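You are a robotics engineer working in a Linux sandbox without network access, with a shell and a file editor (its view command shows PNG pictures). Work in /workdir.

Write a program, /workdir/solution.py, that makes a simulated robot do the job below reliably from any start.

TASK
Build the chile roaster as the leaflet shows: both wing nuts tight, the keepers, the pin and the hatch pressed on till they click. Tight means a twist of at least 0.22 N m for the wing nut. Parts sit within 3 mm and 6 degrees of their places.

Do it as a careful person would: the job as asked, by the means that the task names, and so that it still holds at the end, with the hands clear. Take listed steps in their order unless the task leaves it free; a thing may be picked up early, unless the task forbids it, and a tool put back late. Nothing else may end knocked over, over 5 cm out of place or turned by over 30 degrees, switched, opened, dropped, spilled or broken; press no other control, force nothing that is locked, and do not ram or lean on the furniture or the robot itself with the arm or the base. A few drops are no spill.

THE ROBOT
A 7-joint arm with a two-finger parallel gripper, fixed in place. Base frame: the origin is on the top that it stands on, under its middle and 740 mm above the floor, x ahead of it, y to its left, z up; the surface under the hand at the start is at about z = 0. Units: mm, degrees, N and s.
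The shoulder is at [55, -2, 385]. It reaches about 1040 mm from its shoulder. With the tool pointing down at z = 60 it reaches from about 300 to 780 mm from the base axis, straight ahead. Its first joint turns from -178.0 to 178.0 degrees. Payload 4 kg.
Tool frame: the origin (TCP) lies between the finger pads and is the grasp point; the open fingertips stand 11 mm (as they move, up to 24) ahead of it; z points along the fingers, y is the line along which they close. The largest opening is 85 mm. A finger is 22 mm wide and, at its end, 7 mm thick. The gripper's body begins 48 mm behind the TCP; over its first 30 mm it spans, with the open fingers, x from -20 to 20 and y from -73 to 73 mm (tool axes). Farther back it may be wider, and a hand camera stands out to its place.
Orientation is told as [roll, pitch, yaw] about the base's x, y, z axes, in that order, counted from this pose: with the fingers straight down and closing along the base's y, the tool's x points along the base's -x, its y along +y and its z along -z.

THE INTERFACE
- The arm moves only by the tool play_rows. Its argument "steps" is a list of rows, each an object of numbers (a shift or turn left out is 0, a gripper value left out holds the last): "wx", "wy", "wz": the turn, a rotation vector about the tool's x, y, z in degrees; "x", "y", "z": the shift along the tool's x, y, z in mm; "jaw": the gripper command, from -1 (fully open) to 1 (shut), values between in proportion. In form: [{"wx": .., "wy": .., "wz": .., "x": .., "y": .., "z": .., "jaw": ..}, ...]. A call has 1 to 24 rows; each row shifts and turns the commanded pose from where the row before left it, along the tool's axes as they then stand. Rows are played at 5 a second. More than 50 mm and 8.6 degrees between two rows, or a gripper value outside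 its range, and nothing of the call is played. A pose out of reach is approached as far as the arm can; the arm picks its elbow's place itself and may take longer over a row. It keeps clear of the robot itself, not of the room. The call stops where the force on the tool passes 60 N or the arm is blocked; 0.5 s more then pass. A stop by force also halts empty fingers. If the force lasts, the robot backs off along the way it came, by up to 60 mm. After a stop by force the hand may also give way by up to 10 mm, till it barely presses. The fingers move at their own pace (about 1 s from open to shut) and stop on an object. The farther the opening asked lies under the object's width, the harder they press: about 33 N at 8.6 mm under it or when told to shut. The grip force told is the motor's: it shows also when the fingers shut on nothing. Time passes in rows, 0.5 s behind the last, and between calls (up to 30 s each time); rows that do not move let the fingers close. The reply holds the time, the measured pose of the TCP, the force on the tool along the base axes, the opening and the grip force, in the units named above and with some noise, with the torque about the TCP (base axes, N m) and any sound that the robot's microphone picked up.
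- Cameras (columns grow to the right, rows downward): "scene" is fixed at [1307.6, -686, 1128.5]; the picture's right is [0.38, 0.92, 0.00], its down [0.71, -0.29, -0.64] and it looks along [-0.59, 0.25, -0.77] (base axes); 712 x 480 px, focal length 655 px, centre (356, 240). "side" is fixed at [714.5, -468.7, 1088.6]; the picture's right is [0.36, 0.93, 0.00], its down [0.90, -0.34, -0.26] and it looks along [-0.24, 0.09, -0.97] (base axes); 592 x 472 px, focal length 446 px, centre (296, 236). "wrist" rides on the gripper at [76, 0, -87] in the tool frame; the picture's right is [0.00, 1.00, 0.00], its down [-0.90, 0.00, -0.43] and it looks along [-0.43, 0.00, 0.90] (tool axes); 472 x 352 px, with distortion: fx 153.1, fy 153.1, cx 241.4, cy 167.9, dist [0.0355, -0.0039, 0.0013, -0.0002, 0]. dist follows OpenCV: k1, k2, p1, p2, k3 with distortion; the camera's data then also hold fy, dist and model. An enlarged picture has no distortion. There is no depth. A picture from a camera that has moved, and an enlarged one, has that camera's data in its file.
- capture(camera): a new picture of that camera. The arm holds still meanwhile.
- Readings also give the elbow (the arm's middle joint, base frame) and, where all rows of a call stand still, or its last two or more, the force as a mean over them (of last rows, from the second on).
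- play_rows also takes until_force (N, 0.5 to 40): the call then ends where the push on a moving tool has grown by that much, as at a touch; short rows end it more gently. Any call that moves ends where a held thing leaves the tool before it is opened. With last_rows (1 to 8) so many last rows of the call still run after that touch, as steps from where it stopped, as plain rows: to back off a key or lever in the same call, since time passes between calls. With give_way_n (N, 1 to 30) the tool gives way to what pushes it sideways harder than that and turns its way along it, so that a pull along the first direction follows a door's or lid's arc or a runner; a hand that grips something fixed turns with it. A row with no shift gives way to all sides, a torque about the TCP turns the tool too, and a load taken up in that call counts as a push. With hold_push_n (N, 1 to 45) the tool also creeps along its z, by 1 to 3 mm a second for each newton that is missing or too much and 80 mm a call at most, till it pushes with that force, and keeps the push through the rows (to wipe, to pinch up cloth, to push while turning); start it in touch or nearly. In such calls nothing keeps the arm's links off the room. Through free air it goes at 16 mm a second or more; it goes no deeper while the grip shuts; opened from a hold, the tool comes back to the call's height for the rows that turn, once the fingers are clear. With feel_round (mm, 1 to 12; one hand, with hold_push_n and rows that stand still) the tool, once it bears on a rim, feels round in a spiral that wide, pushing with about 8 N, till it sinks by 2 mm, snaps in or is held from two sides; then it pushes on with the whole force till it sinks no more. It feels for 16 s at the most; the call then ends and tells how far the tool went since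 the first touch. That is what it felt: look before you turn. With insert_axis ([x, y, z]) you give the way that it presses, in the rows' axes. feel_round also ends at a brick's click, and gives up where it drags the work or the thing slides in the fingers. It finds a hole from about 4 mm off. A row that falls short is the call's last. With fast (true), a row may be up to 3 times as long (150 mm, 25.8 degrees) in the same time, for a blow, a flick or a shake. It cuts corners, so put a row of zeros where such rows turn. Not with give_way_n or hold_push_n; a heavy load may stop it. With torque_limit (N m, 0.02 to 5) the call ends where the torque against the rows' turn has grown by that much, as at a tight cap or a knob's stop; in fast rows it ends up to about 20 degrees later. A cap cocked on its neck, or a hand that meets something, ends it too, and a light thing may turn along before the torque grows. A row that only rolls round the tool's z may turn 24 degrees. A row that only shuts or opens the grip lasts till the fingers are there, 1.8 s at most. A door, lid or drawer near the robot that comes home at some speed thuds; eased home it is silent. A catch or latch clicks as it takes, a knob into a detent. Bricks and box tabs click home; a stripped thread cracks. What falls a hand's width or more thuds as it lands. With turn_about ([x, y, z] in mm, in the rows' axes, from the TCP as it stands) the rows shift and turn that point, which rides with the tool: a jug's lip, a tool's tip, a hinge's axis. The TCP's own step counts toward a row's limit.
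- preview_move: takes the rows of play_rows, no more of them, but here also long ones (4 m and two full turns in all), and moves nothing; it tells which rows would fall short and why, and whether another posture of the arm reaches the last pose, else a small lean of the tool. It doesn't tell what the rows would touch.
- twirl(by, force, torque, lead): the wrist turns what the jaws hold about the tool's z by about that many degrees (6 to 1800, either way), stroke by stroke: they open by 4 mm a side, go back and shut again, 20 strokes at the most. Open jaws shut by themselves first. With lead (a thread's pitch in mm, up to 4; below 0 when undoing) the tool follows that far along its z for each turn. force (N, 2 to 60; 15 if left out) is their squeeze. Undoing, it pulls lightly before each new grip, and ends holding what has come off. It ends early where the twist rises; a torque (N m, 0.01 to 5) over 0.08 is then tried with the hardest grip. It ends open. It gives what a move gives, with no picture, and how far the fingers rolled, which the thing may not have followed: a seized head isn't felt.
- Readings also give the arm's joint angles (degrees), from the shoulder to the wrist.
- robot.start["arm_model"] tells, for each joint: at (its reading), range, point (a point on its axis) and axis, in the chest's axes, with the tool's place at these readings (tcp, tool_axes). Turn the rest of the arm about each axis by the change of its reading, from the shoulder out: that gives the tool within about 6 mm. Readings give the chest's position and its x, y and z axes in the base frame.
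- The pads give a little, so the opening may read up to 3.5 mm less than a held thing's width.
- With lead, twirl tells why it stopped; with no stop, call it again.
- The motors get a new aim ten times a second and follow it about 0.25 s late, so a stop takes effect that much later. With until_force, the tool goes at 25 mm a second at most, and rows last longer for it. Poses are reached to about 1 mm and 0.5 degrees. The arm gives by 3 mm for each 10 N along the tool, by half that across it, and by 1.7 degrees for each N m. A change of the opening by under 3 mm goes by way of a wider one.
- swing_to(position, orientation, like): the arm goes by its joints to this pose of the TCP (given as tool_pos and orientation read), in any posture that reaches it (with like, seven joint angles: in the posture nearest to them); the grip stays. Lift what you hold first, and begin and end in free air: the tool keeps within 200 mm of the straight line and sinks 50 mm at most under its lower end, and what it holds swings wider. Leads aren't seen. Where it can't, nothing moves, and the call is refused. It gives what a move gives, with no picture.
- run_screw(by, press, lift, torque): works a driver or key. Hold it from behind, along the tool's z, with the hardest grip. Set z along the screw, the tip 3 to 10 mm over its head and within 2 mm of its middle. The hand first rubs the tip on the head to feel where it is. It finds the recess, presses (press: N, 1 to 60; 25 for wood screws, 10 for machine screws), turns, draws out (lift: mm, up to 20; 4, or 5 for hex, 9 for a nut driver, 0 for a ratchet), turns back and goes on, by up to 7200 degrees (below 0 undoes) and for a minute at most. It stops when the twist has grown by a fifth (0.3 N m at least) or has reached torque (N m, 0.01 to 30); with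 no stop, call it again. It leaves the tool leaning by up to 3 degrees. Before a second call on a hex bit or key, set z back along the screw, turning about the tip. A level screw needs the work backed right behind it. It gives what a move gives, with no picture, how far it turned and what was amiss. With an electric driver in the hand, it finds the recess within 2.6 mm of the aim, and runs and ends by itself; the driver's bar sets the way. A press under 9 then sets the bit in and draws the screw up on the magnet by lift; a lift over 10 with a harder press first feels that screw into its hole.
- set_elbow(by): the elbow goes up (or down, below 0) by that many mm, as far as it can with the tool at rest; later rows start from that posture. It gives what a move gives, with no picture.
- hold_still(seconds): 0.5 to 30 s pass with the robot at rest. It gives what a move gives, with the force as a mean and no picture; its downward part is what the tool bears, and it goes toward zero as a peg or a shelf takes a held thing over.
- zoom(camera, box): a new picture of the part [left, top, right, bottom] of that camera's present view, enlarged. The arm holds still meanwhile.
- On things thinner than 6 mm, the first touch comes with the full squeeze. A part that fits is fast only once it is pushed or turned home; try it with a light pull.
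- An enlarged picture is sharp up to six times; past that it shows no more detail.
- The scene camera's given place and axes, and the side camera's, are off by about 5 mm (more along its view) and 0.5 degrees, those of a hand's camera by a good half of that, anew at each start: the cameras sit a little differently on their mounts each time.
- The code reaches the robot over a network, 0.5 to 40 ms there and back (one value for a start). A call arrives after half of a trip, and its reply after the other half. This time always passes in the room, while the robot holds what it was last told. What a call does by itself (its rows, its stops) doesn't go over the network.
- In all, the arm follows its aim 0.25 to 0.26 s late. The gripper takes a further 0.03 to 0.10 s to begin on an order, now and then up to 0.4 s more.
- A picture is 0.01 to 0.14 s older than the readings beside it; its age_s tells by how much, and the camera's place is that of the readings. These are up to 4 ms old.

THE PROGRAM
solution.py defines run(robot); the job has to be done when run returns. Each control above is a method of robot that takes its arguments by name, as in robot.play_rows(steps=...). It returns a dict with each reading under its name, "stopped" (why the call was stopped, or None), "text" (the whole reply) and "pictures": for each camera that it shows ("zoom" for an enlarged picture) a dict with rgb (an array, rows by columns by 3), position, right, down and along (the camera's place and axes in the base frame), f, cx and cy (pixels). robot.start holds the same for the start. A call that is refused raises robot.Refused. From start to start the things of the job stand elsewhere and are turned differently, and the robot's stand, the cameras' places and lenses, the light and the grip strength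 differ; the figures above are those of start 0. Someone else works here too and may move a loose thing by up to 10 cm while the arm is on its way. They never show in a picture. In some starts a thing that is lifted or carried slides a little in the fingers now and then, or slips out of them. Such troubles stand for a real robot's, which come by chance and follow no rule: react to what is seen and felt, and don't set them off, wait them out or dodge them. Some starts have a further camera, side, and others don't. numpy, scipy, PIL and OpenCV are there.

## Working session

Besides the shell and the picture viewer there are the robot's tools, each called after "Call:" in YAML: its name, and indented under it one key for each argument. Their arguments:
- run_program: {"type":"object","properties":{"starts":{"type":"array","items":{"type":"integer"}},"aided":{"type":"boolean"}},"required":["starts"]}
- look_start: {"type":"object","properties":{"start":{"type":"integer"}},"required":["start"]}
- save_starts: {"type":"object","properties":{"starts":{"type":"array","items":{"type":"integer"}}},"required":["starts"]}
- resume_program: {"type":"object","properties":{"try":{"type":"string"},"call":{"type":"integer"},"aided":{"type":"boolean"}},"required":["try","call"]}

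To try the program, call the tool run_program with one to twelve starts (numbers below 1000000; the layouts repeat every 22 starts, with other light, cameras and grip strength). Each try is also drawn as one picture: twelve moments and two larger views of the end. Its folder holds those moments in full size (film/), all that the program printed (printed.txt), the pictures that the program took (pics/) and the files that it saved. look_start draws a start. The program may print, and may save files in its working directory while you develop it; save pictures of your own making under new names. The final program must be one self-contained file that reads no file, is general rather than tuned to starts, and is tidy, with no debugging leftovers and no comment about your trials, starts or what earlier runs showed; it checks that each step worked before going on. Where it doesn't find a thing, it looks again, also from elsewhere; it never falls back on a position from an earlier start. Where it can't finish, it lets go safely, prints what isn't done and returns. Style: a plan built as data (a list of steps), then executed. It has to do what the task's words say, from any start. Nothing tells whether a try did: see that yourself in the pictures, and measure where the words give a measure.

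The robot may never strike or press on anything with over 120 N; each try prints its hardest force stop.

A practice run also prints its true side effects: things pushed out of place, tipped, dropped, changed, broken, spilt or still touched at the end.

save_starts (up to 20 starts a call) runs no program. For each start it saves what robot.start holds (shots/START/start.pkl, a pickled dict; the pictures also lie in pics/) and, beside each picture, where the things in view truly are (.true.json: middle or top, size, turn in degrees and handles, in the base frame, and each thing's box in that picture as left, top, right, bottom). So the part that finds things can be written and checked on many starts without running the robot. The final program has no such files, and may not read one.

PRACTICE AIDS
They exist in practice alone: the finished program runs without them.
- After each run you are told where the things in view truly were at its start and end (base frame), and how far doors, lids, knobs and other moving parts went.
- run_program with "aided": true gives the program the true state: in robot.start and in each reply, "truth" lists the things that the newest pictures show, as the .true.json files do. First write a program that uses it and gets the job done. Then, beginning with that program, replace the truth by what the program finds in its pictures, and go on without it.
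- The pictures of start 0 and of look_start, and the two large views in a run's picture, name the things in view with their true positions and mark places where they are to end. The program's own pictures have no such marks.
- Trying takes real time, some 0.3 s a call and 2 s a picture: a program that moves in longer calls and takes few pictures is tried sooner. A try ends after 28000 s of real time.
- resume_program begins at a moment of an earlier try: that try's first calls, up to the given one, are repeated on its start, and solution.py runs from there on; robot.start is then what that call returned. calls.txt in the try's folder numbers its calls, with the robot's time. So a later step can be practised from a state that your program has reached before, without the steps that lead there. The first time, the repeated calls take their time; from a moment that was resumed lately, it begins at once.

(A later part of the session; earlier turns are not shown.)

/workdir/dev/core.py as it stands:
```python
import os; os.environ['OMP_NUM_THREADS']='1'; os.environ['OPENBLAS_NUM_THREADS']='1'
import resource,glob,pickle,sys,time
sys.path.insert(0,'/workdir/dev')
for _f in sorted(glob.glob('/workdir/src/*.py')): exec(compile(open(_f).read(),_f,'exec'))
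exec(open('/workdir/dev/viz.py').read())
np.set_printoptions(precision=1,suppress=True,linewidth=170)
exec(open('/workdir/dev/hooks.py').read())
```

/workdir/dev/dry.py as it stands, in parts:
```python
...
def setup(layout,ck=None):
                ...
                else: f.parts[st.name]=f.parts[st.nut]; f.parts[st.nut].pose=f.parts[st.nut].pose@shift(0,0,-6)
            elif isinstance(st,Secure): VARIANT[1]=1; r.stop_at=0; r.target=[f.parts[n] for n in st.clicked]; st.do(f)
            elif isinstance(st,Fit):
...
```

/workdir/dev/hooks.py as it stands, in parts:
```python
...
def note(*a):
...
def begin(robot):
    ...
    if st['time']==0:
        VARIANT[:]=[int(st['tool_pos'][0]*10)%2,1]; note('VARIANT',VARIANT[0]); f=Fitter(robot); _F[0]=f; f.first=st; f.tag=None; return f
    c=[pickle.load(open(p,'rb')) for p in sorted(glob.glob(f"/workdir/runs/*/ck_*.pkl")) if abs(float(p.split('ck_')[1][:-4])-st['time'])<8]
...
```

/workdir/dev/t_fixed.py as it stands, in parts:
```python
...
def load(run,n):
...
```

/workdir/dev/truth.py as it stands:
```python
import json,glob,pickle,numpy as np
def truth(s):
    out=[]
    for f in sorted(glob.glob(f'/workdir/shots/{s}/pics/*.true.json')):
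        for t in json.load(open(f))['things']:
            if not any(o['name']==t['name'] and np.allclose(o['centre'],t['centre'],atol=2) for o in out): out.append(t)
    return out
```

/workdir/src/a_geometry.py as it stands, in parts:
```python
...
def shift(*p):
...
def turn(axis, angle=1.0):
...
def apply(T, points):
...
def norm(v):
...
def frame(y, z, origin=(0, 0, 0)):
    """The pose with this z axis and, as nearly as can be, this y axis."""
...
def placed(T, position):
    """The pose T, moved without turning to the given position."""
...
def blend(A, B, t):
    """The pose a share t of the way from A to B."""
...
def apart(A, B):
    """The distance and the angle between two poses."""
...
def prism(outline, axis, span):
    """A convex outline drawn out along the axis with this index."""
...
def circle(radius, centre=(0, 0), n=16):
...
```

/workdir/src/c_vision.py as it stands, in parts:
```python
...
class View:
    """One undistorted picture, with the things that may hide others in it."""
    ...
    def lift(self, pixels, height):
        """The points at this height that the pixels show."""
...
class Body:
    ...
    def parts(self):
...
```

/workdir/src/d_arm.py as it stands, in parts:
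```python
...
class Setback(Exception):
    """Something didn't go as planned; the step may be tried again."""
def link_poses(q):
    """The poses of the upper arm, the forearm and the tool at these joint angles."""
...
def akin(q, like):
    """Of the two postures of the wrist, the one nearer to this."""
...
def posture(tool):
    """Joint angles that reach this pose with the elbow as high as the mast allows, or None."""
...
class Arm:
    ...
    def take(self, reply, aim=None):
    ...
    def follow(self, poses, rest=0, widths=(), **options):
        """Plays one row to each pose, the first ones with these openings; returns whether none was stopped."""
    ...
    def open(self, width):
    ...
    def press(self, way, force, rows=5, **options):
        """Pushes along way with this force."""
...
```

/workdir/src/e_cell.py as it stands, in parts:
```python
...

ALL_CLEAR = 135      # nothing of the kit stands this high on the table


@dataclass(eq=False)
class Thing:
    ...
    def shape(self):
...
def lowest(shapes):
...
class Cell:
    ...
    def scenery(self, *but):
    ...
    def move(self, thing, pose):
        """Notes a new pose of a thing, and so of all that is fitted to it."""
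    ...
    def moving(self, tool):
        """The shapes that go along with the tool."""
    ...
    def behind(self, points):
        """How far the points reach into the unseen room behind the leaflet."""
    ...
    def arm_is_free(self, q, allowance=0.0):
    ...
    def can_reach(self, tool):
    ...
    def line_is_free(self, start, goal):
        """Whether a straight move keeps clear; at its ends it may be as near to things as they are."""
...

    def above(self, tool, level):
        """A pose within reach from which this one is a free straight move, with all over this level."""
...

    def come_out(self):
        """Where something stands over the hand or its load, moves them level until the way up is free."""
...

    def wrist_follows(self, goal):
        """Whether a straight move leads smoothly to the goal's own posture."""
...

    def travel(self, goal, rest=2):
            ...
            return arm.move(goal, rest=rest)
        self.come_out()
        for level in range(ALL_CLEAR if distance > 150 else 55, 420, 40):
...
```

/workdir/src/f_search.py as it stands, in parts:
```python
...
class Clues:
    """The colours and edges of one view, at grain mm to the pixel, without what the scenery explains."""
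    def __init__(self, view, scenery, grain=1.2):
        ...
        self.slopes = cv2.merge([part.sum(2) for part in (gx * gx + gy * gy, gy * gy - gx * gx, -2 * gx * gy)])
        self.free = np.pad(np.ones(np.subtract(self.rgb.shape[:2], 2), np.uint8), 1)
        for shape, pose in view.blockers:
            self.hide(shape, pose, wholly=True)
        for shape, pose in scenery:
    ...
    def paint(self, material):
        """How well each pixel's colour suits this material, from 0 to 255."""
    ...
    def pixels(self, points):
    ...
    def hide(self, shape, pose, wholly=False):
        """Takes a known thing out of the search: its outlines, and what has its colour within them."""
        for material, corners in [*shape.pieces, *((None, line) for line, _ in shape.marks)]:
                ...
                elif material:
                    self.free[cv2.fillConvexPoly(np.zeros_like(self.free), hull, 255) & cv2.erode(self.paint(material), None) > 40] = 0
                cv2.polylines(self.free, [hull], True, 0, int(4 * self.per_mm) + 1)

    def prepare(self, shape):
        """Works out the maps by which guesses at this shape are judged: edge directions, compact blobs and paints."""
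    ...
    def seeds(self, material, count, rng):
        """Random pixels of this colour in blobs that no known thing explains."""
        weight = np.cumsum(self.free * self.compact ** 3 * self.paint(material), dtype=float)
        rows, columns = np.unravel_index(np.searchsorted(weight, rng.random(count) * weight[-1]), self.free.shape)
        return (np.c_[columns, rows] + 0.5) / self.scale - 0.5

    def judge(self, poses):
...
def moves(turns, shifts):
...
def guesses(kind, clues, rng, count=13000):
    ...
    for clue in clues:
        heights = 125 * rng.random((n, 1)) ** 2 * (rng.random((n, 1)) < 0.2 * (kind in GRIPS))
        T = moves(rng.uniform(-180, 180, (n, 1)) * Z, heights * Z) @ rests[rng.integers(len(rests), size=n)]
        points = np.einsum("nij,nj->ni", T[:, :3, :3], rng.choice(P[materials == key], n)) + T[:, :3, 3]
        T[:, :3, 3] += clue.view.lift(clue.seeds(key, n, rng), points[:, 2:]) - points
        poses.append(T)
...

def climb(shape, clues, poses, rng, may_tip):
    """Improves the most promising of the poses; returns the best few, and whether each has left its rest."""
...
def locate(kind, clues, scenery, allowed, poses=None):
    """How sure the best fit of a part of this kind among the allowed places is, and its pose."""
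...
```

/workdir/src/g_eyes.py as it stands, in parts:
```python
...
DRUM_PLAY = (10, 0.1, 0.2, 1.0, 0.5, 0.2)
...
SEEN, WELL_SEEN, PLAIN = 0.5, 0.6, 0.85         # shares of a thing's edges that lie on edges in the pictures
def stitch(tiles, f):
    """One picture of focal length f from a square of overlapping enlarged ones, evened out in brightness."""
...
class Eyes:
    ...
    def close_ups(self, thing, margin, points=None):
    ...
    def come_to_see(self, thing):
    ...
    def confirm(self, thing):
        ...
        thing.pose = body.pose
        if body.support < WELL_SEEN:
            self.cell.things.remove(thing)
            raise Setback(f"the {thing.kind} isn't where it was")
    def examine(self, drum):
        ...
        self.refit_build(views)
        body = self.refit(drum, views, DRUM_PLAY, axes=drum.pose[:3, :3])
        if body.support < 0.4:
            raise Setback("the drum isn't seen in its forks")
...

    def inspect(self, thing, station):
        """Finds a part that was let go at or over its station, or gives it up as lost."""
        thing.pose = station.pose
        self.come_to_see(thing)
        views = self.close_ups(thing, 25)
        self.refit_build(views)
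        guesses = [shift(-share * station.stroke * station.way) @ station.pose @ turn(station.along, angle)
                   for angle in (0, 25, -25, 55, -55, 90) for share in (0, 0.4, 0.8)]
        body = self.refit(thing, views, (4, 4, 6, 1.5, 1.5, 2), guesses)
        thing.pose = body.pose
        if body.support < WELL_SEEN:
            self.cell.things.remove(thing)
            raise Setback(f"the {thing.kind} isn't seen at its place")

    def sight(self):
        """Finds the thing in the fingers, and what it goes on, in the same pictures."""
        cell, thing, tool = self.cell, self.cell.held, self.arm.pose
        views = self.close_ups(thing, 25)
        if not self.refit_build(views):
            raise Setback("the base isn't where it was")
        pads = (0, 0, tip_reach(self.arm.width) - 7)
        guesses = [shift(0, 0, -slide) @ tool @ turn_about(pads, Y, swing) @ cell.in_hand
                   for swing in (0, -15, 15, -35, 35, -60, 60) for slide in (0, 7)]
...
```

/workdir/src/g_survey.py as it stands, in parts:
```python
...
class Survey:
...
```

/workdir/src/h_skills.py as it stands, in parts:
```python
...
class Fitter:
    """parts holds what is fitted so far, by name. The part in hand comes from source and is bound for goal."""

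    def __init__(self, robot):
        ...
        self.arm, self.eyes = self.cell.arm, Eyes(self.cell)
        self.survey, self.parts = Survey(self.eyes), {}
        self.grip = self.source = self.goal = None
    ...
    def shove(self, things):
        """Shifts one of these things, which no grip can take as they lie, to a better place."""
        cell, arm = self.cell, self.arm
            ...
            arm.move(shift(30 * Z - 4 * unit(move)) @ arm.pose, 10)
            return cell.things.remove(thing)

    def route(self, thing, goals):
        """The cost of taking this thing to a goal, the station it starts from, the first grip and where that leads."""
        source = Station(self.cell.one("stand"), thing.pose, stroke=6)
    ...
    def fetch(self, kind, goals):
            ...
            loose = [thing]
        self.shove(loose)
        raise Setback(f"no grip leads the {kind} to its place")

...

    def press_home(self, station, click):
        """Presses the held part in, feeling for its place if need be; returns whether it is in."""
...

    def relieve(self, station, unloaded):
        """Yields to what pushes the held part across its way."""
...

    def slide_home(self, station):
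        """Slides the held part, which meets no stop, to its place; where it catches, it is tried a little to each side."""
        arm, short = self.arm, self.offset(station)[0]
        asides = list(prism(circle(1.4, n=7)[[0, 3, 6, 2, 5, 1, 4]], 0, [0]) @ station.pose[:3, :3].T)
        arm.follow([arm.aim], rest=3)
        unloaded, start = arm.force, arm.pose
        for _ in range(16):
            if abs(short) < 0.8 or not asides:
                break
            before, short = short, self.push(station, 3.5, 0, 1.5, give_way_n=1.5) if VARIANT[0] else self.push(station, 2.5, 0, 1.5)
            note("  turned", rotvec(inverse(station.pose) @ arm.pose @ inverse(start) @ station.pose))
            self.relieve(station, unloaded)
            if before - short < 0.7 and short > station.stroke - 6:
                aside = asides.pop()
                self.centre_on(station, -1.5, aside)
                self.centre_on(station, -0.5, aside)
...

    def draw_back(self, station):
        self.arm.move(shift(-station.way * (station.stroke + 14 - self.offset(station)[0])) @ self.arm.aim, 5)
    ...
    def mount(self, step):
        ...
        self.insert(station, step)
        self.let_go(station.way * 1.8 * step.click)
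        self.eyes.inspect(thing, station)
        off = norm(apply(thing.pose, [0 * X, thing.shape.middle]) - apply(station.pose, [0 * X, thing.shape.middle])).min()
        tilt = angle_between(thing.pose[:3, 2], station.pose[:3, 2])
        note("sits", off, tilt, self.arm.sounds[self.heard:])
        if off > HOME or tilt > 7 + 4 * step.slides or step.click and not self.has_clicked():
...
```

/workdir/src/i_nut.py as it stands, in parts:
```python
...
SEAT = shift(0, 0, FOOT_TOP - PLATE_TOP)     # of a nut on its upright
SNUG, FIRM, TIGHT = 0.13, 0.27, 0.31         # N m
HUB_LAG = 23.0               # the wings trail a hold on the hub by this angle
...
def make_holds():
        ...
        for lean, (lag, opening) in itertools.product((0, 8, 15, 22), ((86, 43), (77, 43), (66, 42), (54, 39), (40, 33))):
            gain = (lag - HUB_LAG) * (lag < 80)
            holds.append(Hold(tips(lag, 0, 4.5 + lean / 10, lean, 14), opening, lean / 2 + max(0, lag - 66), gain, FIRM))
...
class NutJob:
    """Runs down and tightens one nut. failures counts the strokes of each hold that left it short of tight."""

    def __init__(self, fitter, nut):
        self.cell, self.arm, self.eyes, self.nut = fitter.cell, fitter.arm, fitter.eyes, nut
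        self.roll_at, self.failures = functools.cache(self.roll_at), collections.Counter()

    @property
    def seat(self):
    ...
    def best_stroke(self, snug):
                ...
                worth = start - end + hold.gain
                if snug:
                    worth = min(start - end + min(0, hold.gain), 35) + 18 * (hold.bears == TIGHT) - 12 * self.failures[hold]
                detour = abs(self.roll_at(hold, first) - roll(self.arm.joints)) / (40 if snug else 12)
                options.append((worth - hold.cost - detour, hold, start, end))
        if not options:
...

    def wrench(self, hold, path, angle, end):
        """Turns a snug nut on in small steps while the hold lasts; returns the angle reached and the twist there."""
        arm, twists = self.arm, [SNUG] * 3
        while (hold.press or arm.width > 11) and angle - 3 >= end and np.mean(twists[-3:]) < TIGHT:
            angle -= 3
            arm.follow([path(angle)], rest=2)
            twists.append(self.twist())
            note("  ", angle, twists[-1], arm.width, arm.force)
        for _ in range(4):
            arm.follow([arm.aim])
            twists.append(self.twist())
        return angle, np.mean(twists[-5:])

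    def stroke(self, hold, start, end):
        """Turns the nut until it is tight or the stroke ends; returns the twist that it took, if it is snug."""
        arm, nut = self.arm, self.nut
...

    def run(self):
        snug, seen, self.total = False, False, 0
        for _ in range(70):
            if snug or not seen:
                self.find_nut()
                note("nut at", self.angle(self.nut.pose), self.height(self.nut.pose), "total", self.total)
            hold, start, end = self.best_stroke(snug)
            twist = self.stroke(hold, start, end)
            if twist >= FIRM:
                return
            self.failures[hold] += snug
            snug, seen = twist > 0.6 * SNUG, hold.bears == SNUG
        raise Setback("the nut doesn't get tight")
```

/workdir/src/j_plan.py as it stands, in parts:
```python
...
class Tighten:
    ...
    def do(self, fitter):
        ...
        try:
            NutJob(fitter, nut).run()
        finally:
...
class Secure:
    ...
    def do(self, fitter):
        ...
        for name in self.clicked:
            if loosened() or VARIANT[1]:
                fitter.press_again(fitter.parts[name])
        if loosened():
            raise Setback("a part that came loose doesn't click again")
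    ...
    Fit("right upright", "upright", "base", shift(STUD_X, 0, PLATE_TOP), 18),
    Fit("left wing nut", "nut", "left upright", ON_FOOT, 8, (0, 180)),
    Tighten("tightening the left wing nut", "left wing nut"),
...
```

```bash
cd /workdir; grep " fit" runs/041_start126/log.txt | awk '$1>=270 && $1<=300' | cut -c1-100; python - <<'E'
import json,glob,numpy as np
P=np.array([477,322,15.])
for j in sorted(glob.glob('runs/041_start126/pics/*_zoom.json'))[:260]:
    d=json.load(open(j)); v=P-d['position']; z=v@d['along']
    u=d['cx']+d['f']*(v@d['right'])/z; w=d['cy']+d['f']*(v@d['down'])/z
    if z>0 and abs(u-240)<90 and abs(w-175)<80 and d['f']/z>1.0: print(j[-13:-10],round(d['f']/z,1),np.round(d['position']).tolist(),end='; ')
E
```

```text
288 fit24 nut d [0.52 1.05 -0] r [-0.01 -0.01 0.08] sup 0.98 122 
006 1.5 [986.0, 676.0, 849.0]; 015 1.3 [526.0, 847.0, 1353.0]; 027 1.3 [528.0, 320.0, 311.0]; 137 1.5 [986.0, 676.0, 849.0]; 146 1.3 [526.0, 847.0, 1353.0]; 154 2.4 [526.0, 847.0, 1353.0]; 155 1.9 [467.0, 387.0, 278.0]; 179 1.5 [986.0, 676.0, 849.0]; 188 1.3 [526.0, 847.0, 1353.0]; 197 2.3 [526.0, 847.0, 1353.0]; 198 1.7 [468.0, 387.0, 293.0]; 228 1.5 [986.0, 676.0, 849.0]; 237 1.3 [526.0, 847.0, 1353.0]; 264 1.5 [986.0, 676.0, 849.0]; 273 1.3 [526.0, 847.0, 1353.0]; 283 1.9 [455.0, 304.0, 288.0]; 306 1.5 [986.0, 676.0, 849.0]; 315 1.3 [526.0, 847.0, 1353.0]; 399 1.5 [986.0, 676.0, 849.0]; 408 1.3 [526.0, 847.0, 1353.0]; 620 1.5 [986.0, 676.0, 849.0]; 
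```

```bash
cd /workdir; P=runs/041_start126/pics; python dev/mont.py /tmp/m.jpg 3 472 352 $P/154_zoom.png $P/155_zoom.png $P/283_zoom.png; ls $P | grep "^15[2-6]\|^19[5-9]\|^28[0-4]" | grep png | tr '\n' ' '
```

```text
153_zoom.png 154_zoom.png 155_zoom.png 196_zoom.png 197_zoom.png 198_zoom.png 281_zoom.png 282_zoom.png 283_zoom.png 
```

View /tmp/m.jpg

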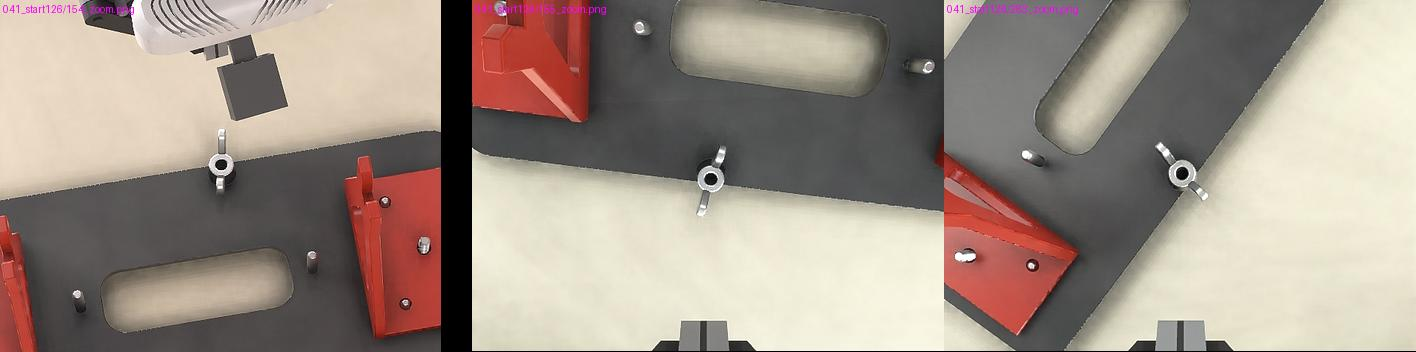

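```bash
cd /workdir; cp -r src /tmp/src_041; python - <<'E'
import sys; sys.path.insert(0,'dev'); from ed import *
p='src/f_search.py'
sub(p,'''        self.free = np.pad(np.ones(np.subtract(self.rgb.shape[:2], 2), np.uint8), 1)
''','''        self.free = np.pad(np.ones(np.subtract(self.rgb.shape[:2], 2), np.uint8), 1)
        self.ledges = np.zeros_like(self.free)
''')
sub(p,'''        """Takes a known thing out of the search: its outlines, and what has its colour within them."""''',
'''        """Takes a known thing out of the search (its outlines, and what has its colour within them) and notes its flat tops."""''')
sub(p,'''hull, 255) & cv2.erode(self.paint(material), None) > 40] = 0
''','''hull, 255) & cv2.erode(self.paint(material), None) > 40] = 0
                    top = points[points[:, 2] > points[:, 2].max() - 2]
                    cv2.fillConvexPoly(self.ledges, cv2.convexHull(self.pixels(top)), round(top[:, 2].mean()))
''')
sub(p,'''        """Random pixels of this colour in blobs that no known thing explains."""''','''        """Random pixels of this colour in blobs that no known thing explains, and the height of a ledge near each."""''')
sub(p,'''        return (np.c_[columns, rows] + 0.5) / self.scale - 0.5
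''','''        near = rng.normal((rows, columns), 12 * self.per_mm).astype(int)
        return (np.c_[columns, rows] + 0.5) / self.scale - 0.5, self.ledges.take(np.ravel_multi_index(near, self.free.shape, "clip"))
''')
sub(p,'''        heights = 125 * rng.random((n, 1)) ** 2 * (rng.random((n, 1)) < 0.2 * (kind in GRIPS))
        T = moves(rng.uniform(-180, 180, (n, 1)) * Z, heights * Z) @ rests[rng.integers(len(rests), size=n)]
''','''        (pixels, ledges), lot = clue.seeds(key, n, rng), rng.random(n)
        heights = np.where(lot < 0.12, 125 * rng.random(n) ** 2, ledges * (lot > 0.3)) * (kind in GRIPS)
        T = moves(rng.uniform(-180, 180, (n, 1)) * Z, heights[:, None] * Z) @ rests[rng.integers(len(rests), size=n)]
''')
sub(p,"clue.view.lift(clue.seeds(key, n, rng), points[:, 2:])","clue.view.lift(pixels, points[:, 2:])")
sub(p,'''def climb(shape''','''def scattered(shape, pose, count=60000):
    """Poses round this one, shifted, tipped and turned."""
    rng = np.random.default_rng(0)
    tipped = moves(rng.normal(0, 35, (count, 3)), rng.normal(apply(pose, shape.middle), 7 + shape.radius / 10, (count, 3)))
    return tipped @ moves(rng.uniform(-180, 180, (count, 1)) * Z, 0) @ placed(pose, 0 * X) @ shift(-shape.middle)


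def climb(shape''')
E
cat > dev/t_near2.py <<'E'
__name__='x'; exec(open('/workdir/dev/dry.py').read())
from PIL import Image
def pic(run,n):
    j=glob.glob(f'runs/{run}/pics/{n:03d}_*.json')[0]; d=json.load(open(j)); d['rgb']=np.array(Image.open(j[:-5]+'.png').convert('RGB')); return d
R='041_start126'
r,f=setup(16,glob.glob(f'runs/{R}/ck_277*.pkl')[0]); c=f.cell; _F[0]=None
c.things=[t for t in c.things if not(t.kind=='nut' and norm(t.middle-(477,322,15))<40)]
cams=f.eyes.cameras
def show(tag,views,grain,allowed):
    t=time.time(); clues=[Clues(v,c.scenery(),grain) for v in views]; DBG.clear()
    sc,pose=locate('nut',clues,c.scenery(),allowed)
    print(tag,round(sc,2),pose is not None and (apply(pose,SHAPES['nut'].middle),pose[:3,2]),round(time.time()-t,1),[(round(float(d[2]),2),round(float(d[4]),2)) for d in DBG])
for n in (153,196,281):
    views=[View(pic(R,n+i),cams[k]) for i,k in enumerate(('scene','side','wrist'))]
    show(n,views,0.7,lambda p:norm(p-(477,322,15))<45); show('  noside',views[::2],0.7,lambda p:norm(p-(477,322,15))<45)
def pano(first,k,name):
    tiles=[[pic(R,first+k*i+j) for j in range(k)] for i in range(k)]
    return View(stitch(tiles,f.eyes.whole[name].f/0.35),cams[name])
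print([(n,np.round(pic(R,n)['position']).tolist()[0]) for n in range(126,152) if glob.glob(f'runs/{R}/pics/{n:03d}_*.json')])
views=[pano(133,3,'scene'),pano(142,3,'side')]
show('wide',views,1.2,lambda p:norm(p-(500,385,15))<450)
show('wide scene',views[:1],1.2,lambda p:norm(p-(500,385,15))<450)
E
python dev/t_near2.py
```

```text
153 0.63 (array([477.1, 320.3,  25.4]), array([ 0., -0.,  1.])) 2.8 [(0.58, 0.19), (0.57, 0.25), (0.94, 0.31), (0.6, 0.21), (0.55, 0.26), (0.5, 0.15), (0.47, 0.24)]
  noside 0.64 (array([477.3, 320.4,  25.5]), array([-0., -0.,  1.])) 1.5 [(0.95, 0.31), (0.95, 0.31), (0.64, 0.22), (0.52, 0.05), (0.49, 0.28), (0.41, 0.13), (0.36, 0.24)]
196 0.64 (array([477.1, 320. ,  25.3]), array([0., 0., 1.])) 1.8 [(0.62, 0.32), (0.45, 0.27), (0.95, 0.28), (0.94, 0.33), (0.61, 0.27), (0.6, 0.24), (0.5, 0.21)]
  noside 0.64 (array([477.2, 320.2,  25.5]), array([-0., -0.,  1.])) 1.0 [(0.56, 0.23), (0.95, 0.3), (0.95, 0.32), (0.71, 0.2), (0.26, 0.09), (0.28, 0.26), (0.91, 0.27)]
281 0.65 (array([477.2, 320.1,  25.6]), array([-0., -0.,  1.])) 1.4 [(0.96, 0.32), (0.96, 0.3), (0.52, 0.26), (0.58, 0.23), (0.55, 0.3), (0.52, 0.34), (0.36, 0.08)]
  noside 0.68 (array([477.3, 320.2,  25.6]), array([-0., -0.,  1.])) 1.0 [(0.6, 0.17), (0.52, 0.16), (0.98, 0.36), (0.63, 0.28), (0.29, 0.23), (0.44, 0.0), (0.69, 0.31)]
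[(129, 521.0), (130, 521.0), (131, 521.0), (132, 521.0), (133, 986.0), (134, 986.0), (135, 986.0), (136, 986.0), (137, 986.0), (138, 986.0), (139, 986.0), (140, 986.0), (141, 986.0), (142, 526.0), (143, 526.0), (144, 526.0), (145, 526.0), (146, 526.0), (147, 526.0), (148, 526.0), (149, 526.0), (150, 526.0)]
wide 0.38 (array([479.5, 324.9,   7.3]), array([ 1., -0., -0.])) 3.6 [(0.36, 0.21), (0.34, 0.14), (0.37, 0.25), (0.31, 0.08), (0.57, 0.21), (0.54, 0.0), (0.35, 0.1)]
wide scene 0.39 (array([210. ,  45.2,  11. ]), array([ 0.,  0., -1.])) 1.8 [(0.56, 0.24), (0.37, 0.28), (0.33, 0.1), (0.52, 0.21), (0.31, 0.27), (0.43, 0.22), (0.2, 0.16)]
```

```bash
cd /workdir; ls dev; ls runs/*/views.pkl | wc -l; grep -l "views.pkl" dev/*.py
```

```text
__pycache__
core.py
data0.py
dry.py
ed.py
grip.py
hooks.py
leaf.py
lg.sh
lib0.py
measure.py
models_p.py
mont.py
par.json
par_out.json
stand.py
sv.py
t_arm.py
t_det.py
t_det2.py
t_first.py
t_fixed.py
t_near.py
t_near2.py
t_route.py
t_why.py
t_wing.py
t_wing2.py
t_wing3.py
t_x.py
t_y.py
tri.py
truth.py
views.py
viz.py
x_nut.py
27
dev/hooks.py
dev/t_det2.py
dev/t_first.py
dev/views.py
```

```bash
cd /workdir; python - <<'E'
import sys; sys.path.insert(0,'dev'); from ed import *
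p='src/e_cell.py'
s=open(p).read()
a=s.index('    def above(self'); b=s.index('    def wrist_follows')
s=s[:a]+'''    def way_out(self, tool, level):
        """Poses that lead in straight moves from this one into the open, with all over this level; None if there are none."""
        floor, start = lowest(self.moving(tool)), self.room(self.moving(tool), OPEN)
        least, order, seen = min(2.5, max(start - 0.5, min(start, 0.1))), itertools.count(), set()
        queue = [(0, 0, 0, (0, 0, 0), [], False)]
        while queue and len(seen) < 250:
            *_, cost, node, path, in_reach = heapq.heappop(queue)
            pose = shift(LATTICE * np.array(node)) @ tool
            if node in seen or in_reach and not self.can_reach(pose):
                continue
            room = self.room(self.moving(pose), OPEN)
            if path and (room < least or not self.line_is_free(path[-1], pose)):
                continue
            seen.add(node)
            path, in_reach = [*path, pose], self.can_reach(pose)
            if room >= OPEN and floor + LATTICE * node[2] >= level and (in_reach or not any(node)):
                return self.straightened(path)
            for step in itertools.product((-1, 0, 1), (-1, 0, 1), (0, 1)):
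                after, spent = tuple(np.add(node, step)), cost + norm(np.array(step, float)) * (1 + max(0, 10 - room) / 5)
                rest = max(0, (level - floor) / LATTICE - after[2]) + (OPEN - room) / LATTICE
                heapq.heappush(queue, (spent + 2 * rest, next(order), spent, after, path, in_reach))
        return None

    def straightened(self, path):
        """The path without the corners that can be cut."""
        for i in range(len(path) - 1, 1, -1):
            if self.line_is_free(path[0], path[i]) and all(self.can_reach(blend(path[0], path[i], t)) for t in (0.3, 0.6)):
                return [path[0], *self.straightened(path[i:])]
        return [path[0], *self.straightened(path[1:])] if len(path) > 2 else path

    def swing_is_free(self, first, last):
        allowance = max(0.0, self.behind([link_poses(first)[1][:3, 3]]) + 10)
        for q in np.linspace(first, last, int(np.abs(last - first).max() / 3) + 2):
            shapes = self.moving(link_poses(q)[2])
            if lowest(shapes) < 30 or self.room(shapes, OPEN) < OPEN - 8 or not self.arm_is_free(q, allowance):
                return False
        return True

'''+s[b:]
a=s.index('        self.come_out()')
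s=s[:a]+'''        for level in range(ALL_CLEAR if distance > 150 else 55, 440, 40):
            out, into = self.way_out(arm.pose, level), self.way_out(goal, level)
            if not out or not into or posture(goal) is None:
                break
            for pose in out[1:]:
                arm.move(pose, 20 if len(out) > 2 else 35, rest=len(out) > 2)
            last = akin(posture(into[-1]), posture(goal))
            note("  way", level, len(out), len(into), arm.joints, last)
            if self.swing_is_free(arm.joints, last):
                self.swing(last)
                for pose in into[-2:0:-1]:
                    arm.move(pose, 20, rest=1)
                return arm.move(goal, rest=rest)
        raise Setback("there is no free way for the arm")

    def swing(self, last):
        """Goes by the joints to this posture, in stages, and by straight moves where the robot won't swing."""
        arm = self.arm
        stages = np.linspace(arm.joints, last, int(abs(last[0] - arm.joints[0]) / 50) + 2)
        for first, q in zip(stages, stages[1:]):
            if not arm.swing(link_poses(q)[2], q):
                for step in np.linspace(first, q, int(np.abs(q - first).max() / 25) + 2)[1:]:
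                    arm.move(link_poses(step)[2])
'''
s=s.replace('''ALL_CLEAR = 135      # nothing of the kit stands this high on the table
''','''ALL_CLEAR = 135      # nothing of the kit stands this high on the table
OPEN = 32            # the hand swings only when it is this far from everything
LATTICE = 20.0       # the step of the search for a way out of a tight place
''')
open(p,'w').write(s)
E
cat > dev/t_x.py <<'E'
__name__='x'; exec(open('/workdir/dev/dry.py').read())
r,f=setup(16,'runs/041_start126/ck_789.2.pkl'); c=f.cell; nut=f.parts['left wing nut']; r.target=[nut]
j=NutJob(f,nut); j.look=lambda:True; j.total=0; j.find_nut()
h,a,b=j.best_stroke(False); print(HOLDS.index(h),a,b); f.arm.open(h.opening)
goal=shift(0,0,LIFT)@j.seat@shift(0,0,j.height(nut.pose))@h.at(a)
for level in (55,95,135,175,215,255,295):
    t=time.time(); w=c.way_out(goal,level); print(level,w and [(p[:3,3]-goal[:3,3]).round().tolist() for p in w],round(time.time()-t,2))
E
python dev/t_x.py
```

```text
0   way 135 1 2 [34.94 29.98 0 105.82 0.03 24.2 -0.07] [35 43.89 -0 113.36 -0.1 -17.24 0.06]
27 51.040778767882756 -92
55 [[0.0, 0.0, 0.0], [20.0, -20.0, 60.0], [20.0, -40.0, 80.0]] 0.32
95 [[0.0, 0.0, 0.0], [20.0, -20.0, 60.0], [20.0, -40.0, 80.0]] 0.3
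135 [[0.0, 0.0, 0.0], [0.0, 0.0, 100.0], [-20.0, 0.0, 120.0]] 0.19
175 [[0.0, 0.0, 0.0], [0.0, 0.0, 100.0], [-20.0, 0.0, 140.0]] 0.17
215 [[0.0, 0.0, 0.0], [0.0, 0.0, 100.0], [-20.0, 0.0, 180.0]] 0.3
255 [[0.0, 0.0, 0.0], [0.0, 0.0, 100.0], [-40.0, 0.0, 220.0]] 0.26
295 [[0.0, 0.0, 0.0], [0.0, 0.0, 100.0], [-60.0, 0.0, 260.0]] 0.23
```

```bash
cd /workdir; for d in runs/03[89]_start* runs/04*_start*; do awk -v d=${d#runs/} '/ fit[0-9]+ /&&!/build/{l=$0} / over /{x=l; gsub(/[\[\]]/,"",x); split(x,a," "); r=sqrt(a[9]^2+a[10]^2+a[11]^2); t=sqrt(a[5]^2+a[6]^2+a[7]^2); if(r>4||t>2.5||a[13]<0.8) print d,l}' $d/log.txt; done | cut -c1-130
```

```text
038_start100 440 fit63 drum d [0.25 0.43 -2.46] r [-1.13 -0.03 -0.02] sup 0.95 863
038_start100 520 fit73 keeper d [0.5 -0.88 1.02] r [-2.28 3.16 -1.05] sup 0.96 159
038_start100 566 fit82 crank d [0.02 -0.01 -0.95] r [-0.22 0.46 -0.05] sup 0.76 291
038_start100 574 fit84 crank d [0.22 0.02 0.34] r [0.22 -0.15 -0] sup 0.76 291
038_start100 637 fit100 crank d [-2.88 0.15 4.36] r [0.67 8.87 -0.91] sup 0.45 326
038_start100 645 fit107 crank d [-3.08 0.01 4.45] r [-0.1 10.93 -0.6] sup 0.42 319
038_start100 714 fit130 crank d [-1.08 0.08 4.57] r [0.65 12.09 -1.26] sup 0.43 322
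038_start100 723 fit137 crank d [-0.14 -0.09 8.07] r [-0.16 10.68 -0.89] sup 0.41 322
038_start100 916 fit164 crank d [-0.23 -0.15 -2.63] r [0.36 -3.57 -1.18] sup 0.88 216
038_start100 1031 fit180 crank d [0.41 -0.33 -1.24] r [1.05 -0.1 -0.5] sup 0.75 445
038_start91 242 fit21 nut d [0.19 -1.16 -0.47] r [-2.89 -1.3 3.45] sup 0.87 142
038_start91 424 fit48 crank d [1.73 0.18 3.15] r [-0.26 4.67 0.14] sup 0.77 229
038_start91 528 fit64 hatch d [-1.1 -0.13 -0.81] r [-0.28 0.28 -4.22] sup 0.99 345
038_start93 459 fit60 crank d [-0.28 0.19 -1.14] r [-1.54 0.1 -0.59] sup 0.76 321
038_start93 514 fit69 pin d [-0.16 -0.24 0.46] r [0.39 -3.45 -0.66] sup 0.72 280
038_start93 532 fit76 pin d [12.31 -0.22 1.19] r [-0.63 10.44 0.76] sup 0.32 236
038_start93 545 fit83 pin d [12.52 0.07 4.82] r [-0.96 9.87 1.85] sup 0.32 243
038_start95 132 fit11 upright d [-0.72 0.74 3.27] r [-0.57 0.06 0.05] sup 0.92 811
038_start95 401 fit48 keeper d [0.86 -0.19 2.44] r [-0.04 2.66 -0.11] sup 1 223
038_start95 441 fit53 keeper d [2.02 0.19 3.05] r [0.29 -2.86 0.13] sup 0.94 185
039_start93 459 fit5 crank d [-0.66 0.05 -1.32] r [-1.12 0.06 -0.4] sup 0.78 336 14
039_start93 511 fit12 pin d [-5.1 -0.33 4.54] r [1.03 -35.91 0.02] sup 0.92 324 7
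041_start124 578 fit47 nut d [-0.41 0.13 0.43] r [0.34 20.11 0.89] sup 0.72 161 14
041_start127 1176 fit111 drum d [0.52 -0.58 -2.42] r [1.23 0.06 0.11] sup 0.96 735 
```

```bash
cd /workdir; python - <<'E'
import sys; sys.path.insert(0,'dev'); from ed import *
p='src/e_cell.py'
sub(p,"arm.move(pose, 20 if len(out) > 2 else 35, rest=len(out) > 2)","arm.move(pose, 30, rest=1)")
sub(p,'''            note("  way", level, len(out), len(into), arm.joints, last)
''','''            note("  way", level, len(out), len(into), arm.joints.round(), last.round())
''')

p='src/g_eyes.py'
sub(p,'''        body = self.refit(drum, views, DRUM_PLAY, axes=drum.pose[:3, :3])
''','''        guesses = [drum.pose @ turn(X, angle) for angle in (0, 7, -7, 15, -15, 24, -24)]
        body = self.refit(drum, views, DRUM_PLAY, guesses, axes=drum.pose[:3, :3])
''')
s=open(p).read(); a=s.index('    def inspect('); b=s.index('    def sight(')
s=s[:a]+'''    def inspect(self, thing, station):
        """Finds a part that was let go at or over its station, if need be by a search round it, or gives it up as lost."""
        cell, doubt = self.cell, (4, 4, 6, 1.5, 1.5, 2)
        thing.pose = station.pose
        self.come_to_see(thing)
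        views = self.close_ups(thing, 25)
        self.refit_build(views)
        guesses = [shift(-share * station.stroke * station.way) @ station.pose @ turn(station.along, angle)
                   for angle in (0, 25, -25, 55, -55, 90) for share in (0, 0.4, 0.8)]
        body = self.refit(thing, views, doubt, guesses)
        if body.support < 0.7:
            if any(self.go_and_see(thing, distance, ALL_CLEAR) for distance in (230, 300)):
                views += self.close_ups(thing, 40)
            found = locate(thing.kind, [Clues(view, [], 0.7) for view in views], cell.scenery(thing),
                           lambda points: points[:, 2] > 0, scattered(thing.shape, station.pose))[1]
            body = self.refit(thing, views, doubt, guesses[:1] + [body.pose] + [found] * (found is not None))
        thing.pose = body.pose
        if body.support < WELL_SEEN:
            cell.things.remove(thing)
            raise Setback(f"the {thing.kind} isn't seen at its place")

'''+s[b:]
open(p,'w').write(s)
sub(p,'''        if body.support < WELL_SEEN:
            raise Setback(f"the {thing.kind} isn't seen in the fingers")''','''        if body.support < (WELL_SEEN if apart(body.pose, guesses[0])[1] < 10 else PLAIN):
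            raise Setback(f"the {thing.kind} isn't seen well in the fingers")''')

p='src/h_skills.py'
s=open(p).read(); a=s.index('    def press_home('); b=s.index('    def relieve(')
s=s[:a]+'''    def side_steps(self, station):
        """Lifts the held part off the rim where it has caught, and sets it over a new spot each time that it's asked."""
        ring = prism(circle(1.4, n=7)[[0, 3, 6, 2, 5, 1, 4]], 2, [0])
        for aside in [0 * X, *apply(frame(station.pose[:3, 1], station.way), ring)]:
            self.centre_on(station, -2.5, aside)
            self.centre_on(station, 0.5, aside)
            yield True

    def press_home(self, station, click):
        """Presses the held part in, trying and feeling for its place if need be; returns whether it is in."""
        arm, side_steps = self.arm, self.side_steps(station)
        short = self.push(station, 4, 5)
        while short > station.stroke - 3.5 and next(side_steps, False):
            short = self.push(station, 3, 5, 1.5)
        if short > HOME and not self.has_clicked():
            arm.press(station.way, 9, feel_round=3)
            short = self.offset(station)[0]
            note("felt", self.offset(station), arm.force, arm.stopped, arm.sounds)
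        for force in (10, 16, 26):
            if click and not self.has_clicked() and -HOME - 1.5 < short < HOME + 3:
                short = self.push(station, force, min(short, 0) + 2 + force * GIVE)
        return self.has_clicked() if click else abs(short) < HOME

'''+s[b:]
a=s.index('    def slide_home('); b=s.index('    def draw_back(')
s=s[:a]+'''    def slide_home(self, station):
        """Slides the held part, which meets no stop, to its place; returns whether it is there."""
        arm, side_steps = self.arm, self.side_steps(station)
        arm.follow([arm.aim], rest=3)
        unloaded, short = arm.force, self.offset(station)[0]
        for _ in range(16):
            before, short = short, self.push(station, 2.5, 0, 1.5)
            self.relieve(station, unloaded)
            caught = before - short < 0.7 and short > station.stroke - 6
            if abs(short) < 0.8 or caught and not next(side_steps, False):
                break
        note("slid", self.offset(station))
        return abs(self.offset(station)[0]) < 2

'''+s[b:]
open(p,'w').write(s)
sub(p,'''        self.let_go(station.way * 1.8 * step.click)
''','''        self.let_go(station.way * 1.8 * step.click)
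        if step.kind == "hatch":
            thing.host = host
            self.eyes.examine(host)
''')
E
grep -n "thing.host = host" -B3 -A10 src/h_skills.py
```

```text
268-        self.insert(station, step)
269-        self.let_go(station.way * 1.8 * step.click)
270-        if step.kind == "hatch":
271:            thing.host = host
272-            self.eyes.examine(host)
273-        self.eyes.inspect(thing, station)
274-        off = norm(apply(thing.pose, [0 * X, thing.shape.middle]) - apply(station.pose, [0 * X, thing.shape.middle])).min()
275-        tilt = angle_between(thing.pose[:3, 2], station.pose[:3, 2])
276-        note("sits", off, tilt, self.arm.sounds[self.heard:])
277-        if off > HOME or tilt > 7 + 4 * step.slides or step.click and not self.has_clicked():
278-            raise Setback(f"the {step.kind} doesn't sit right")
279-        thing.pose, thing.host, self.parts[step.name] = station.pose, host, thing
280-
281-    def level(self, drum, hatch):
```

```bash
cd /workdir; python - <<'E'
import sys; sys.path.insert(0,'dev'); from ed import *
p='src/h_skills.py'
sub(p,'''        if step.kind == "hatch":
            thing.host = host
            self.eyes.examine(host)
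''','''        if host.kind == "drum" and step.click:
            self.eyes.examine(host)
''')
sub(p,'''        self.shove(loose)
        raise Setback(f"no grip leads the {kind} to its place")''','''        self.shove(loose)
        raise Setback(f"no grip leads the {kind} to its place")''')
sub(p,'''        """Shifts one of these things, which no grip can take as they lie, to a better place."""''',
'''        """Shifts one of these things, which no grip can take as they lie, to a better place; it is then to be found anew."""''')
sub(p,'''            return cell.things.remove(thing)

    def route(''','''            return cell.things.remove(thing)
        cell.things.remove(things[0])

    def route(''')
sub(p,"self.survey, self.parts = Survey(self.eyes), {}","self.survey, self.parts, self.jobs = Survey(self.eyes), {}, {}")
sub(p,'''    """parts holds what is fitted so far, by name. The part in hand comes from source and is bound for goal."""''',
'''    """parts: what is fitted so far, by name; jobs: the work on each nut. The part in hand goes from source to goal."""''')

p='src/i_nut.py'
sub(p,"SNUG, FIRM, TIGHT = 0.13, 0.27, 0.31         # N m","SNUG, FIRM, TIGHT = 0.13, 0.27, 0.35         # N m\nSTIFFENING = 0.007           # a snug nut gains at least so many N m for each degree")
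sub(p,"gain = (lag - HUB_LAG) * (lag < 80)","gain = (lag - HUB_LAG) * np.clip((82 - lag) / 20, 0, 1)")
sub(p,'''    """Runs down and tightens one nut. failures counts the strokes of each hold that left it short of tight."""
''','''    """Runs down and tightens one nut. failures counts the strokes of each hold that failed or left it short of tight."""
''')
sub(p,'''        self.roll_at, self.failures = functools.cache(self.roll_at), collections.Counter()
''','''        self.roll_at, self.failures = functools.cache(self.roll_at), collections.Counter()
        self.tightness = 0.0
''')
sub(p,'''                if snug:
                    worth = min(start - end + min(0, hold.gain), 35) + 18 * (hold.bears == TIGHT) - 12 * self.failures[hold]
''','''                if snug:
                    worth = min(start - end + min(0, hold.gain), 35) + 18 * (hold.bears == TIGHT)
''')
sub(p,"options.append((worth - hold.cost - detour, hold, start, end))","options.append((worth - hold.cost - detour - 12 * self.failures[hold], hold, start, end))")
s=open(p).read(); a=s.index('    def wrench('); b=s.index('    def stroke(')
s=s[:a]+'''    def wrench(self, hold, path, angle, end):
        """Turns a snug nut on in small steps while the hold lasts; returns the angle reached and the most twist held."""
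        arm, twists = self.arm, []
        while (hold.press or arm.width > 11) and angle - 3 >= end and sum(twists[-3:]) < 3 * TIGHT:
            angle -= 3
            arm.follow([path(angle)], rest=2)
            twists.append(self.twist())
            note("  ", angle, twists[-1], arm.width, arm.force)
        for _ in range(4):
            arm.follow([arm.aim])
            twists.append(self.twist())
        note("  rest", twists[-4:])
        return angle, np.convolve(twists, np.full(4, 0.25), "valid").max()

'''+s[b:]
a=s.index('    def run(self)')
s=s[:a]+'''    def run(self):
        """A nut is tight by the twist that it was felt to take, and by how far it was seen to turn since."""
        snug, twist, self.total = self.tightness > SNUG, SNUG, 0
        self.roll_at.cache_clear()
        self.find_nut()
        for _ in range(70):
            hold, start, end = self.best_stroke(snug)
            self.failures[hold] += 1
            twist = self.stroke(hold, start, end)
            self.failures[hold] -= not snug
            if twist or hold.bears > SNUG:
                self.find_nut()
                note("nut at", self.angle(self.nut.pose), self.height(self.nut.pose), "total", self.total)
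            if self.tightness > 1.3 * SNUG:
                self.tightness += STIFFENING * ((start - self.angle(self.nut.pose) + 60) % 180 - 60)
            self.tightness = max(self.tightness, twist)
            note("tightness", self.tightness) if twist else 0
            if self.tightness >= max(FIRM, 0.32 - 0.01 * self.failures.total()):
                return
            snug = twist > 0.6 * SNUG or self.tightness > 1.3 * SNUG
        raise Setback("the nut doesn't get tight")
'''
open(p,'w').write(s)
E
python --version
```

```text
Python 3.13.15
```

```bash
cd /workdir; python - <<'E'
import sys; sys.path.insert(0,'dev'); from ed import *
p='src/i_nut.py'
sub(p,"SNUG, FIRM, TIGHT = 0.13, 0.27, 0.35         # N m","SNUG, FELT, FIRM, TIGHT = 0.13, 0.17, 0.27, 0.35     # N m")
s=open(p).read(); a=s.index('    def run(self)')
s=s[:a]+'''    def is_tight(self, twist, turned):
        """Judges by the twist that a stroke met, or by an earlier one and how far the nut has turned since."""
        if twist < FELT and turned > 8:
            self.tightness = 0.0
        elif self.tightness > FELT:
            self.tightness += STIFFENING * min(turned, 12)
        self.tightness = max(self.tightness, twist)
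        note("tightness", self.tightness, twist, turned) if twist else 0
        return self.tightness >= max(FIRM, 0.32 - 0.01 * self.failures.total())

    def run(self):
        twist, self.total = 0.0, 0
        self.roll_at.cache_clear()
        self.find_nut()
        for _ in range(70):
            hold, start, end = self.best_stroke(twist > 0.6 * SNUG or self.tightness > FELT)
            try:
                twist = self.stroke(hold, start, end)
            except Setback:
                self.failures[hold] += 2
                raise
            if twist or hold.bears > SNUG:
                self.find_nut()
                note("nut at", self.angle(self.nut.pose), self.height(self.nut.pose), "total", self.total)
            if self.is_tight(twist, (start - self.angle(self.nut.pose) + 30) % 180 - 30):
                return
            self.failures[hold] += twist > FELT
        raise Setback("the nut doesn't get tight")
'''
open(p,'w').write(s)
p='src/j_plan.py'
sub(p,"            NutJob(fitter, nut).run()","            fitter.jobs.setdefault(nut, NutJob(fitter, nut)).run()")
sub(p,"            if loosened() or VARIANT[1]:","            if loosened():")
sub('dev/hooks.py',"VARIANT[:]=[int(st['tool_pos'][0]*10)%2,1]; note('VARIANT',VARIANT[0]); ","")
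sub('dev/dry.py',"elif isinstance(st,Secure): VARIANT[1]=1; r.stop_at=0; r.target=[f.parts[n] for n in st.clicked]; st.do(f)","elif isinstance(st,Secure): r.stop_at=0; r.target=[f.parts[n] for n in st.clicked]; [f.press_again(t) for t in r.target]")
E
grep -n "VARIANT" src/*.py dev/*.py | cut -c1-100; (time python dev/dry.py 0 1 2 3 4 5 6 7 8 9 -n > /tmp/d1.txt 2>&1) 2>&1 | grep real & (python dev/dry.py 10 11 12 13 14 15 16 17 18 19 -n > /tmp/d2.txt 2>&1); wait; cat /tmp/d1.txt /tmp/d2.txt
```

```text
dev/hooks.py:44:LEAF={}; LIMIT=[1850]; VARIANT=[0,0]
real	1m7.743s
Traceback (most recent call last):
  File "/workdir/dev/dry.py", line 91, in <module>
    with contextlib.suppress(Again): st.do(f); break
                                     ~~~~~^^^
  File "/workdir/src/j_plan.py", line 31, in do
    fitter.mount(self)
    ~~~~~~~~~~~~^^^^^^
  File "/workdir/src/h_skills.py", line 267, in mount
    thing = self.fetch(step.kind, [Station(host, step.place @ turn(Z, angle), step.along, step.stroke) for angle in step.twins])
  File "/workdir/src/h_skills.py", line 136, in fetch
    self.shove(loose)
    ~~~~~~~~~~^^^^^^^
  File "/workdir/dev/dry.py", line 60, in shove2
    t,(tool,mv)=[x for x in s if x[1] is not None][0]; t.pose=shift(mv-7*unit(mv))@t.pose; f.cell.things.append(t); r.routes.append(f'shove{angle_between(tool[:3,2],-Z):.0f}/{angle_between(mv,(SHOULDER-t.middle)*(1,1,0)):.0f}'); raise Again()
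                ~~~~~~~~~~~~~~~~~~~~~~~~~~~~~~~~~~^^^
IndexError: list index out of range
10 err2.3hatch upr:0>0 upr:15>15 nut:0>0 1.9/half:CCCttTTTTTTT(16s) nut:0>0 1.2/half:CCCttTTTTTTT(12s) spr:0>0 dru:0>0 kee:0>0 kee:0>0 cra:15>15 pin:15>15 hat:0>0 sim 520 tightening_the_right_wing_nut:unreach
11 err1.4keeper upr:0>0 upr:15>15 nut:0>0 1.9/half:CCCttTTTTTTT(13s) nut:15>15 1.9/half:CCCttTTTTTTT(13s) spr:0>0 dru:0>0 kee:0>0 kee:1>0 cra:2>2,30>61,33>45(11s) pin:0>0 hat:0>0 sim 581
12 err1.8hatch upr:0>0 upr:0>0 nut:0>0 1.9/half:CCCtttTTPHHC(10s) nut:0>0 1.9/half:CCCttTTTTTTT(12s) spr:15>15,0>0 dru:0>0 kee:15>15 kee:15>15 cra:15>15 pin:0>0 hat:0>0 sim 545
13 err1.4nut upr:0>0 upr:0>0 nut:0>0 1.2/half:CCCttTTTTTTT(12s) nut:0>0 2.0/half:CCCtttTPPHTC(12s) spr:15>15 dru:20>20 kee:0>0 kee:0>0 cra:29>64 pin:0>0 hat:15>15 sim 495
14 err1.7crank upr:0>0 upr:15>15 nut:0>0 1.9/half:CCCttTTTPHHC(12s) nut:0>0 1.2/half:CCCttTTTTTTT(17s) spr:shove40/17,shove20/18,0>0(10s) dru:0>0 kee:0>0 kee:0>0 cra:15>15 pin:0>0 hat:0>0 sim 519
15 err1.2keeper upr:0>0 upr:30>30 nut:0>0 2.0/half:CC--ttpPPHHC(11s) nut:0>0 1.9/half:CCCttTTTTTTT(14s) spr:0>0 dru:0>0 kee:0>0 kee:0>0 cra:15>15 pin:45>45 hat:15>15 sim 515
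16 err3.6crank upr:0>0 upr:0>0 nut:0>0 1.9/half:C--ttppPPHCC(11s) nut:30>30 1.2/half:CCCttTTTTTTT(15s) spr:0>0 dru:0>0 kee:0>0 kee:0>0 cra:11>2,30>61,33>45(13s) pin:0>0 hat:30>30 sim 584 tightening_the_right_wing_nut:unreach
17 err1.3crank upr:0>0 upr:0>0 nut:0>0 1.9/half:CC-tttTPPHHC(9s) nut:0>0 1.2/half:CCCttTTTTTTT(14s) spr:30>30,0>0 dru:0>0 kee:0>0 kee:0>0 cra:2>2,30>61,33>45(12s) pin:0>0 hat:15>15 sim 596
18 err1.3crank upr:0>0 upr:30>30 nut:0>0 1.9/half:C--tttpPPHCC(9s) nut:0>0 1.2/half:CCCttTTTTTTT(16s) spr:15>15 dru:0>0 kee:0>0 kee:0>0 cra:15>15 pin:15>15 hat:0>0 sim 510
19 err1.1hatch upr:0>0 upr:0>0 nut:0>0 1.9/half:CCCttTTTTTTC(14s) nut:0>0 1.9/half:CCCttTTTTTTT(22s) spr:15>15 dru:0>0 kee:0>0 kee:0>0 cra:0>0 pin:45>45 hat:0>0 sim 545
```

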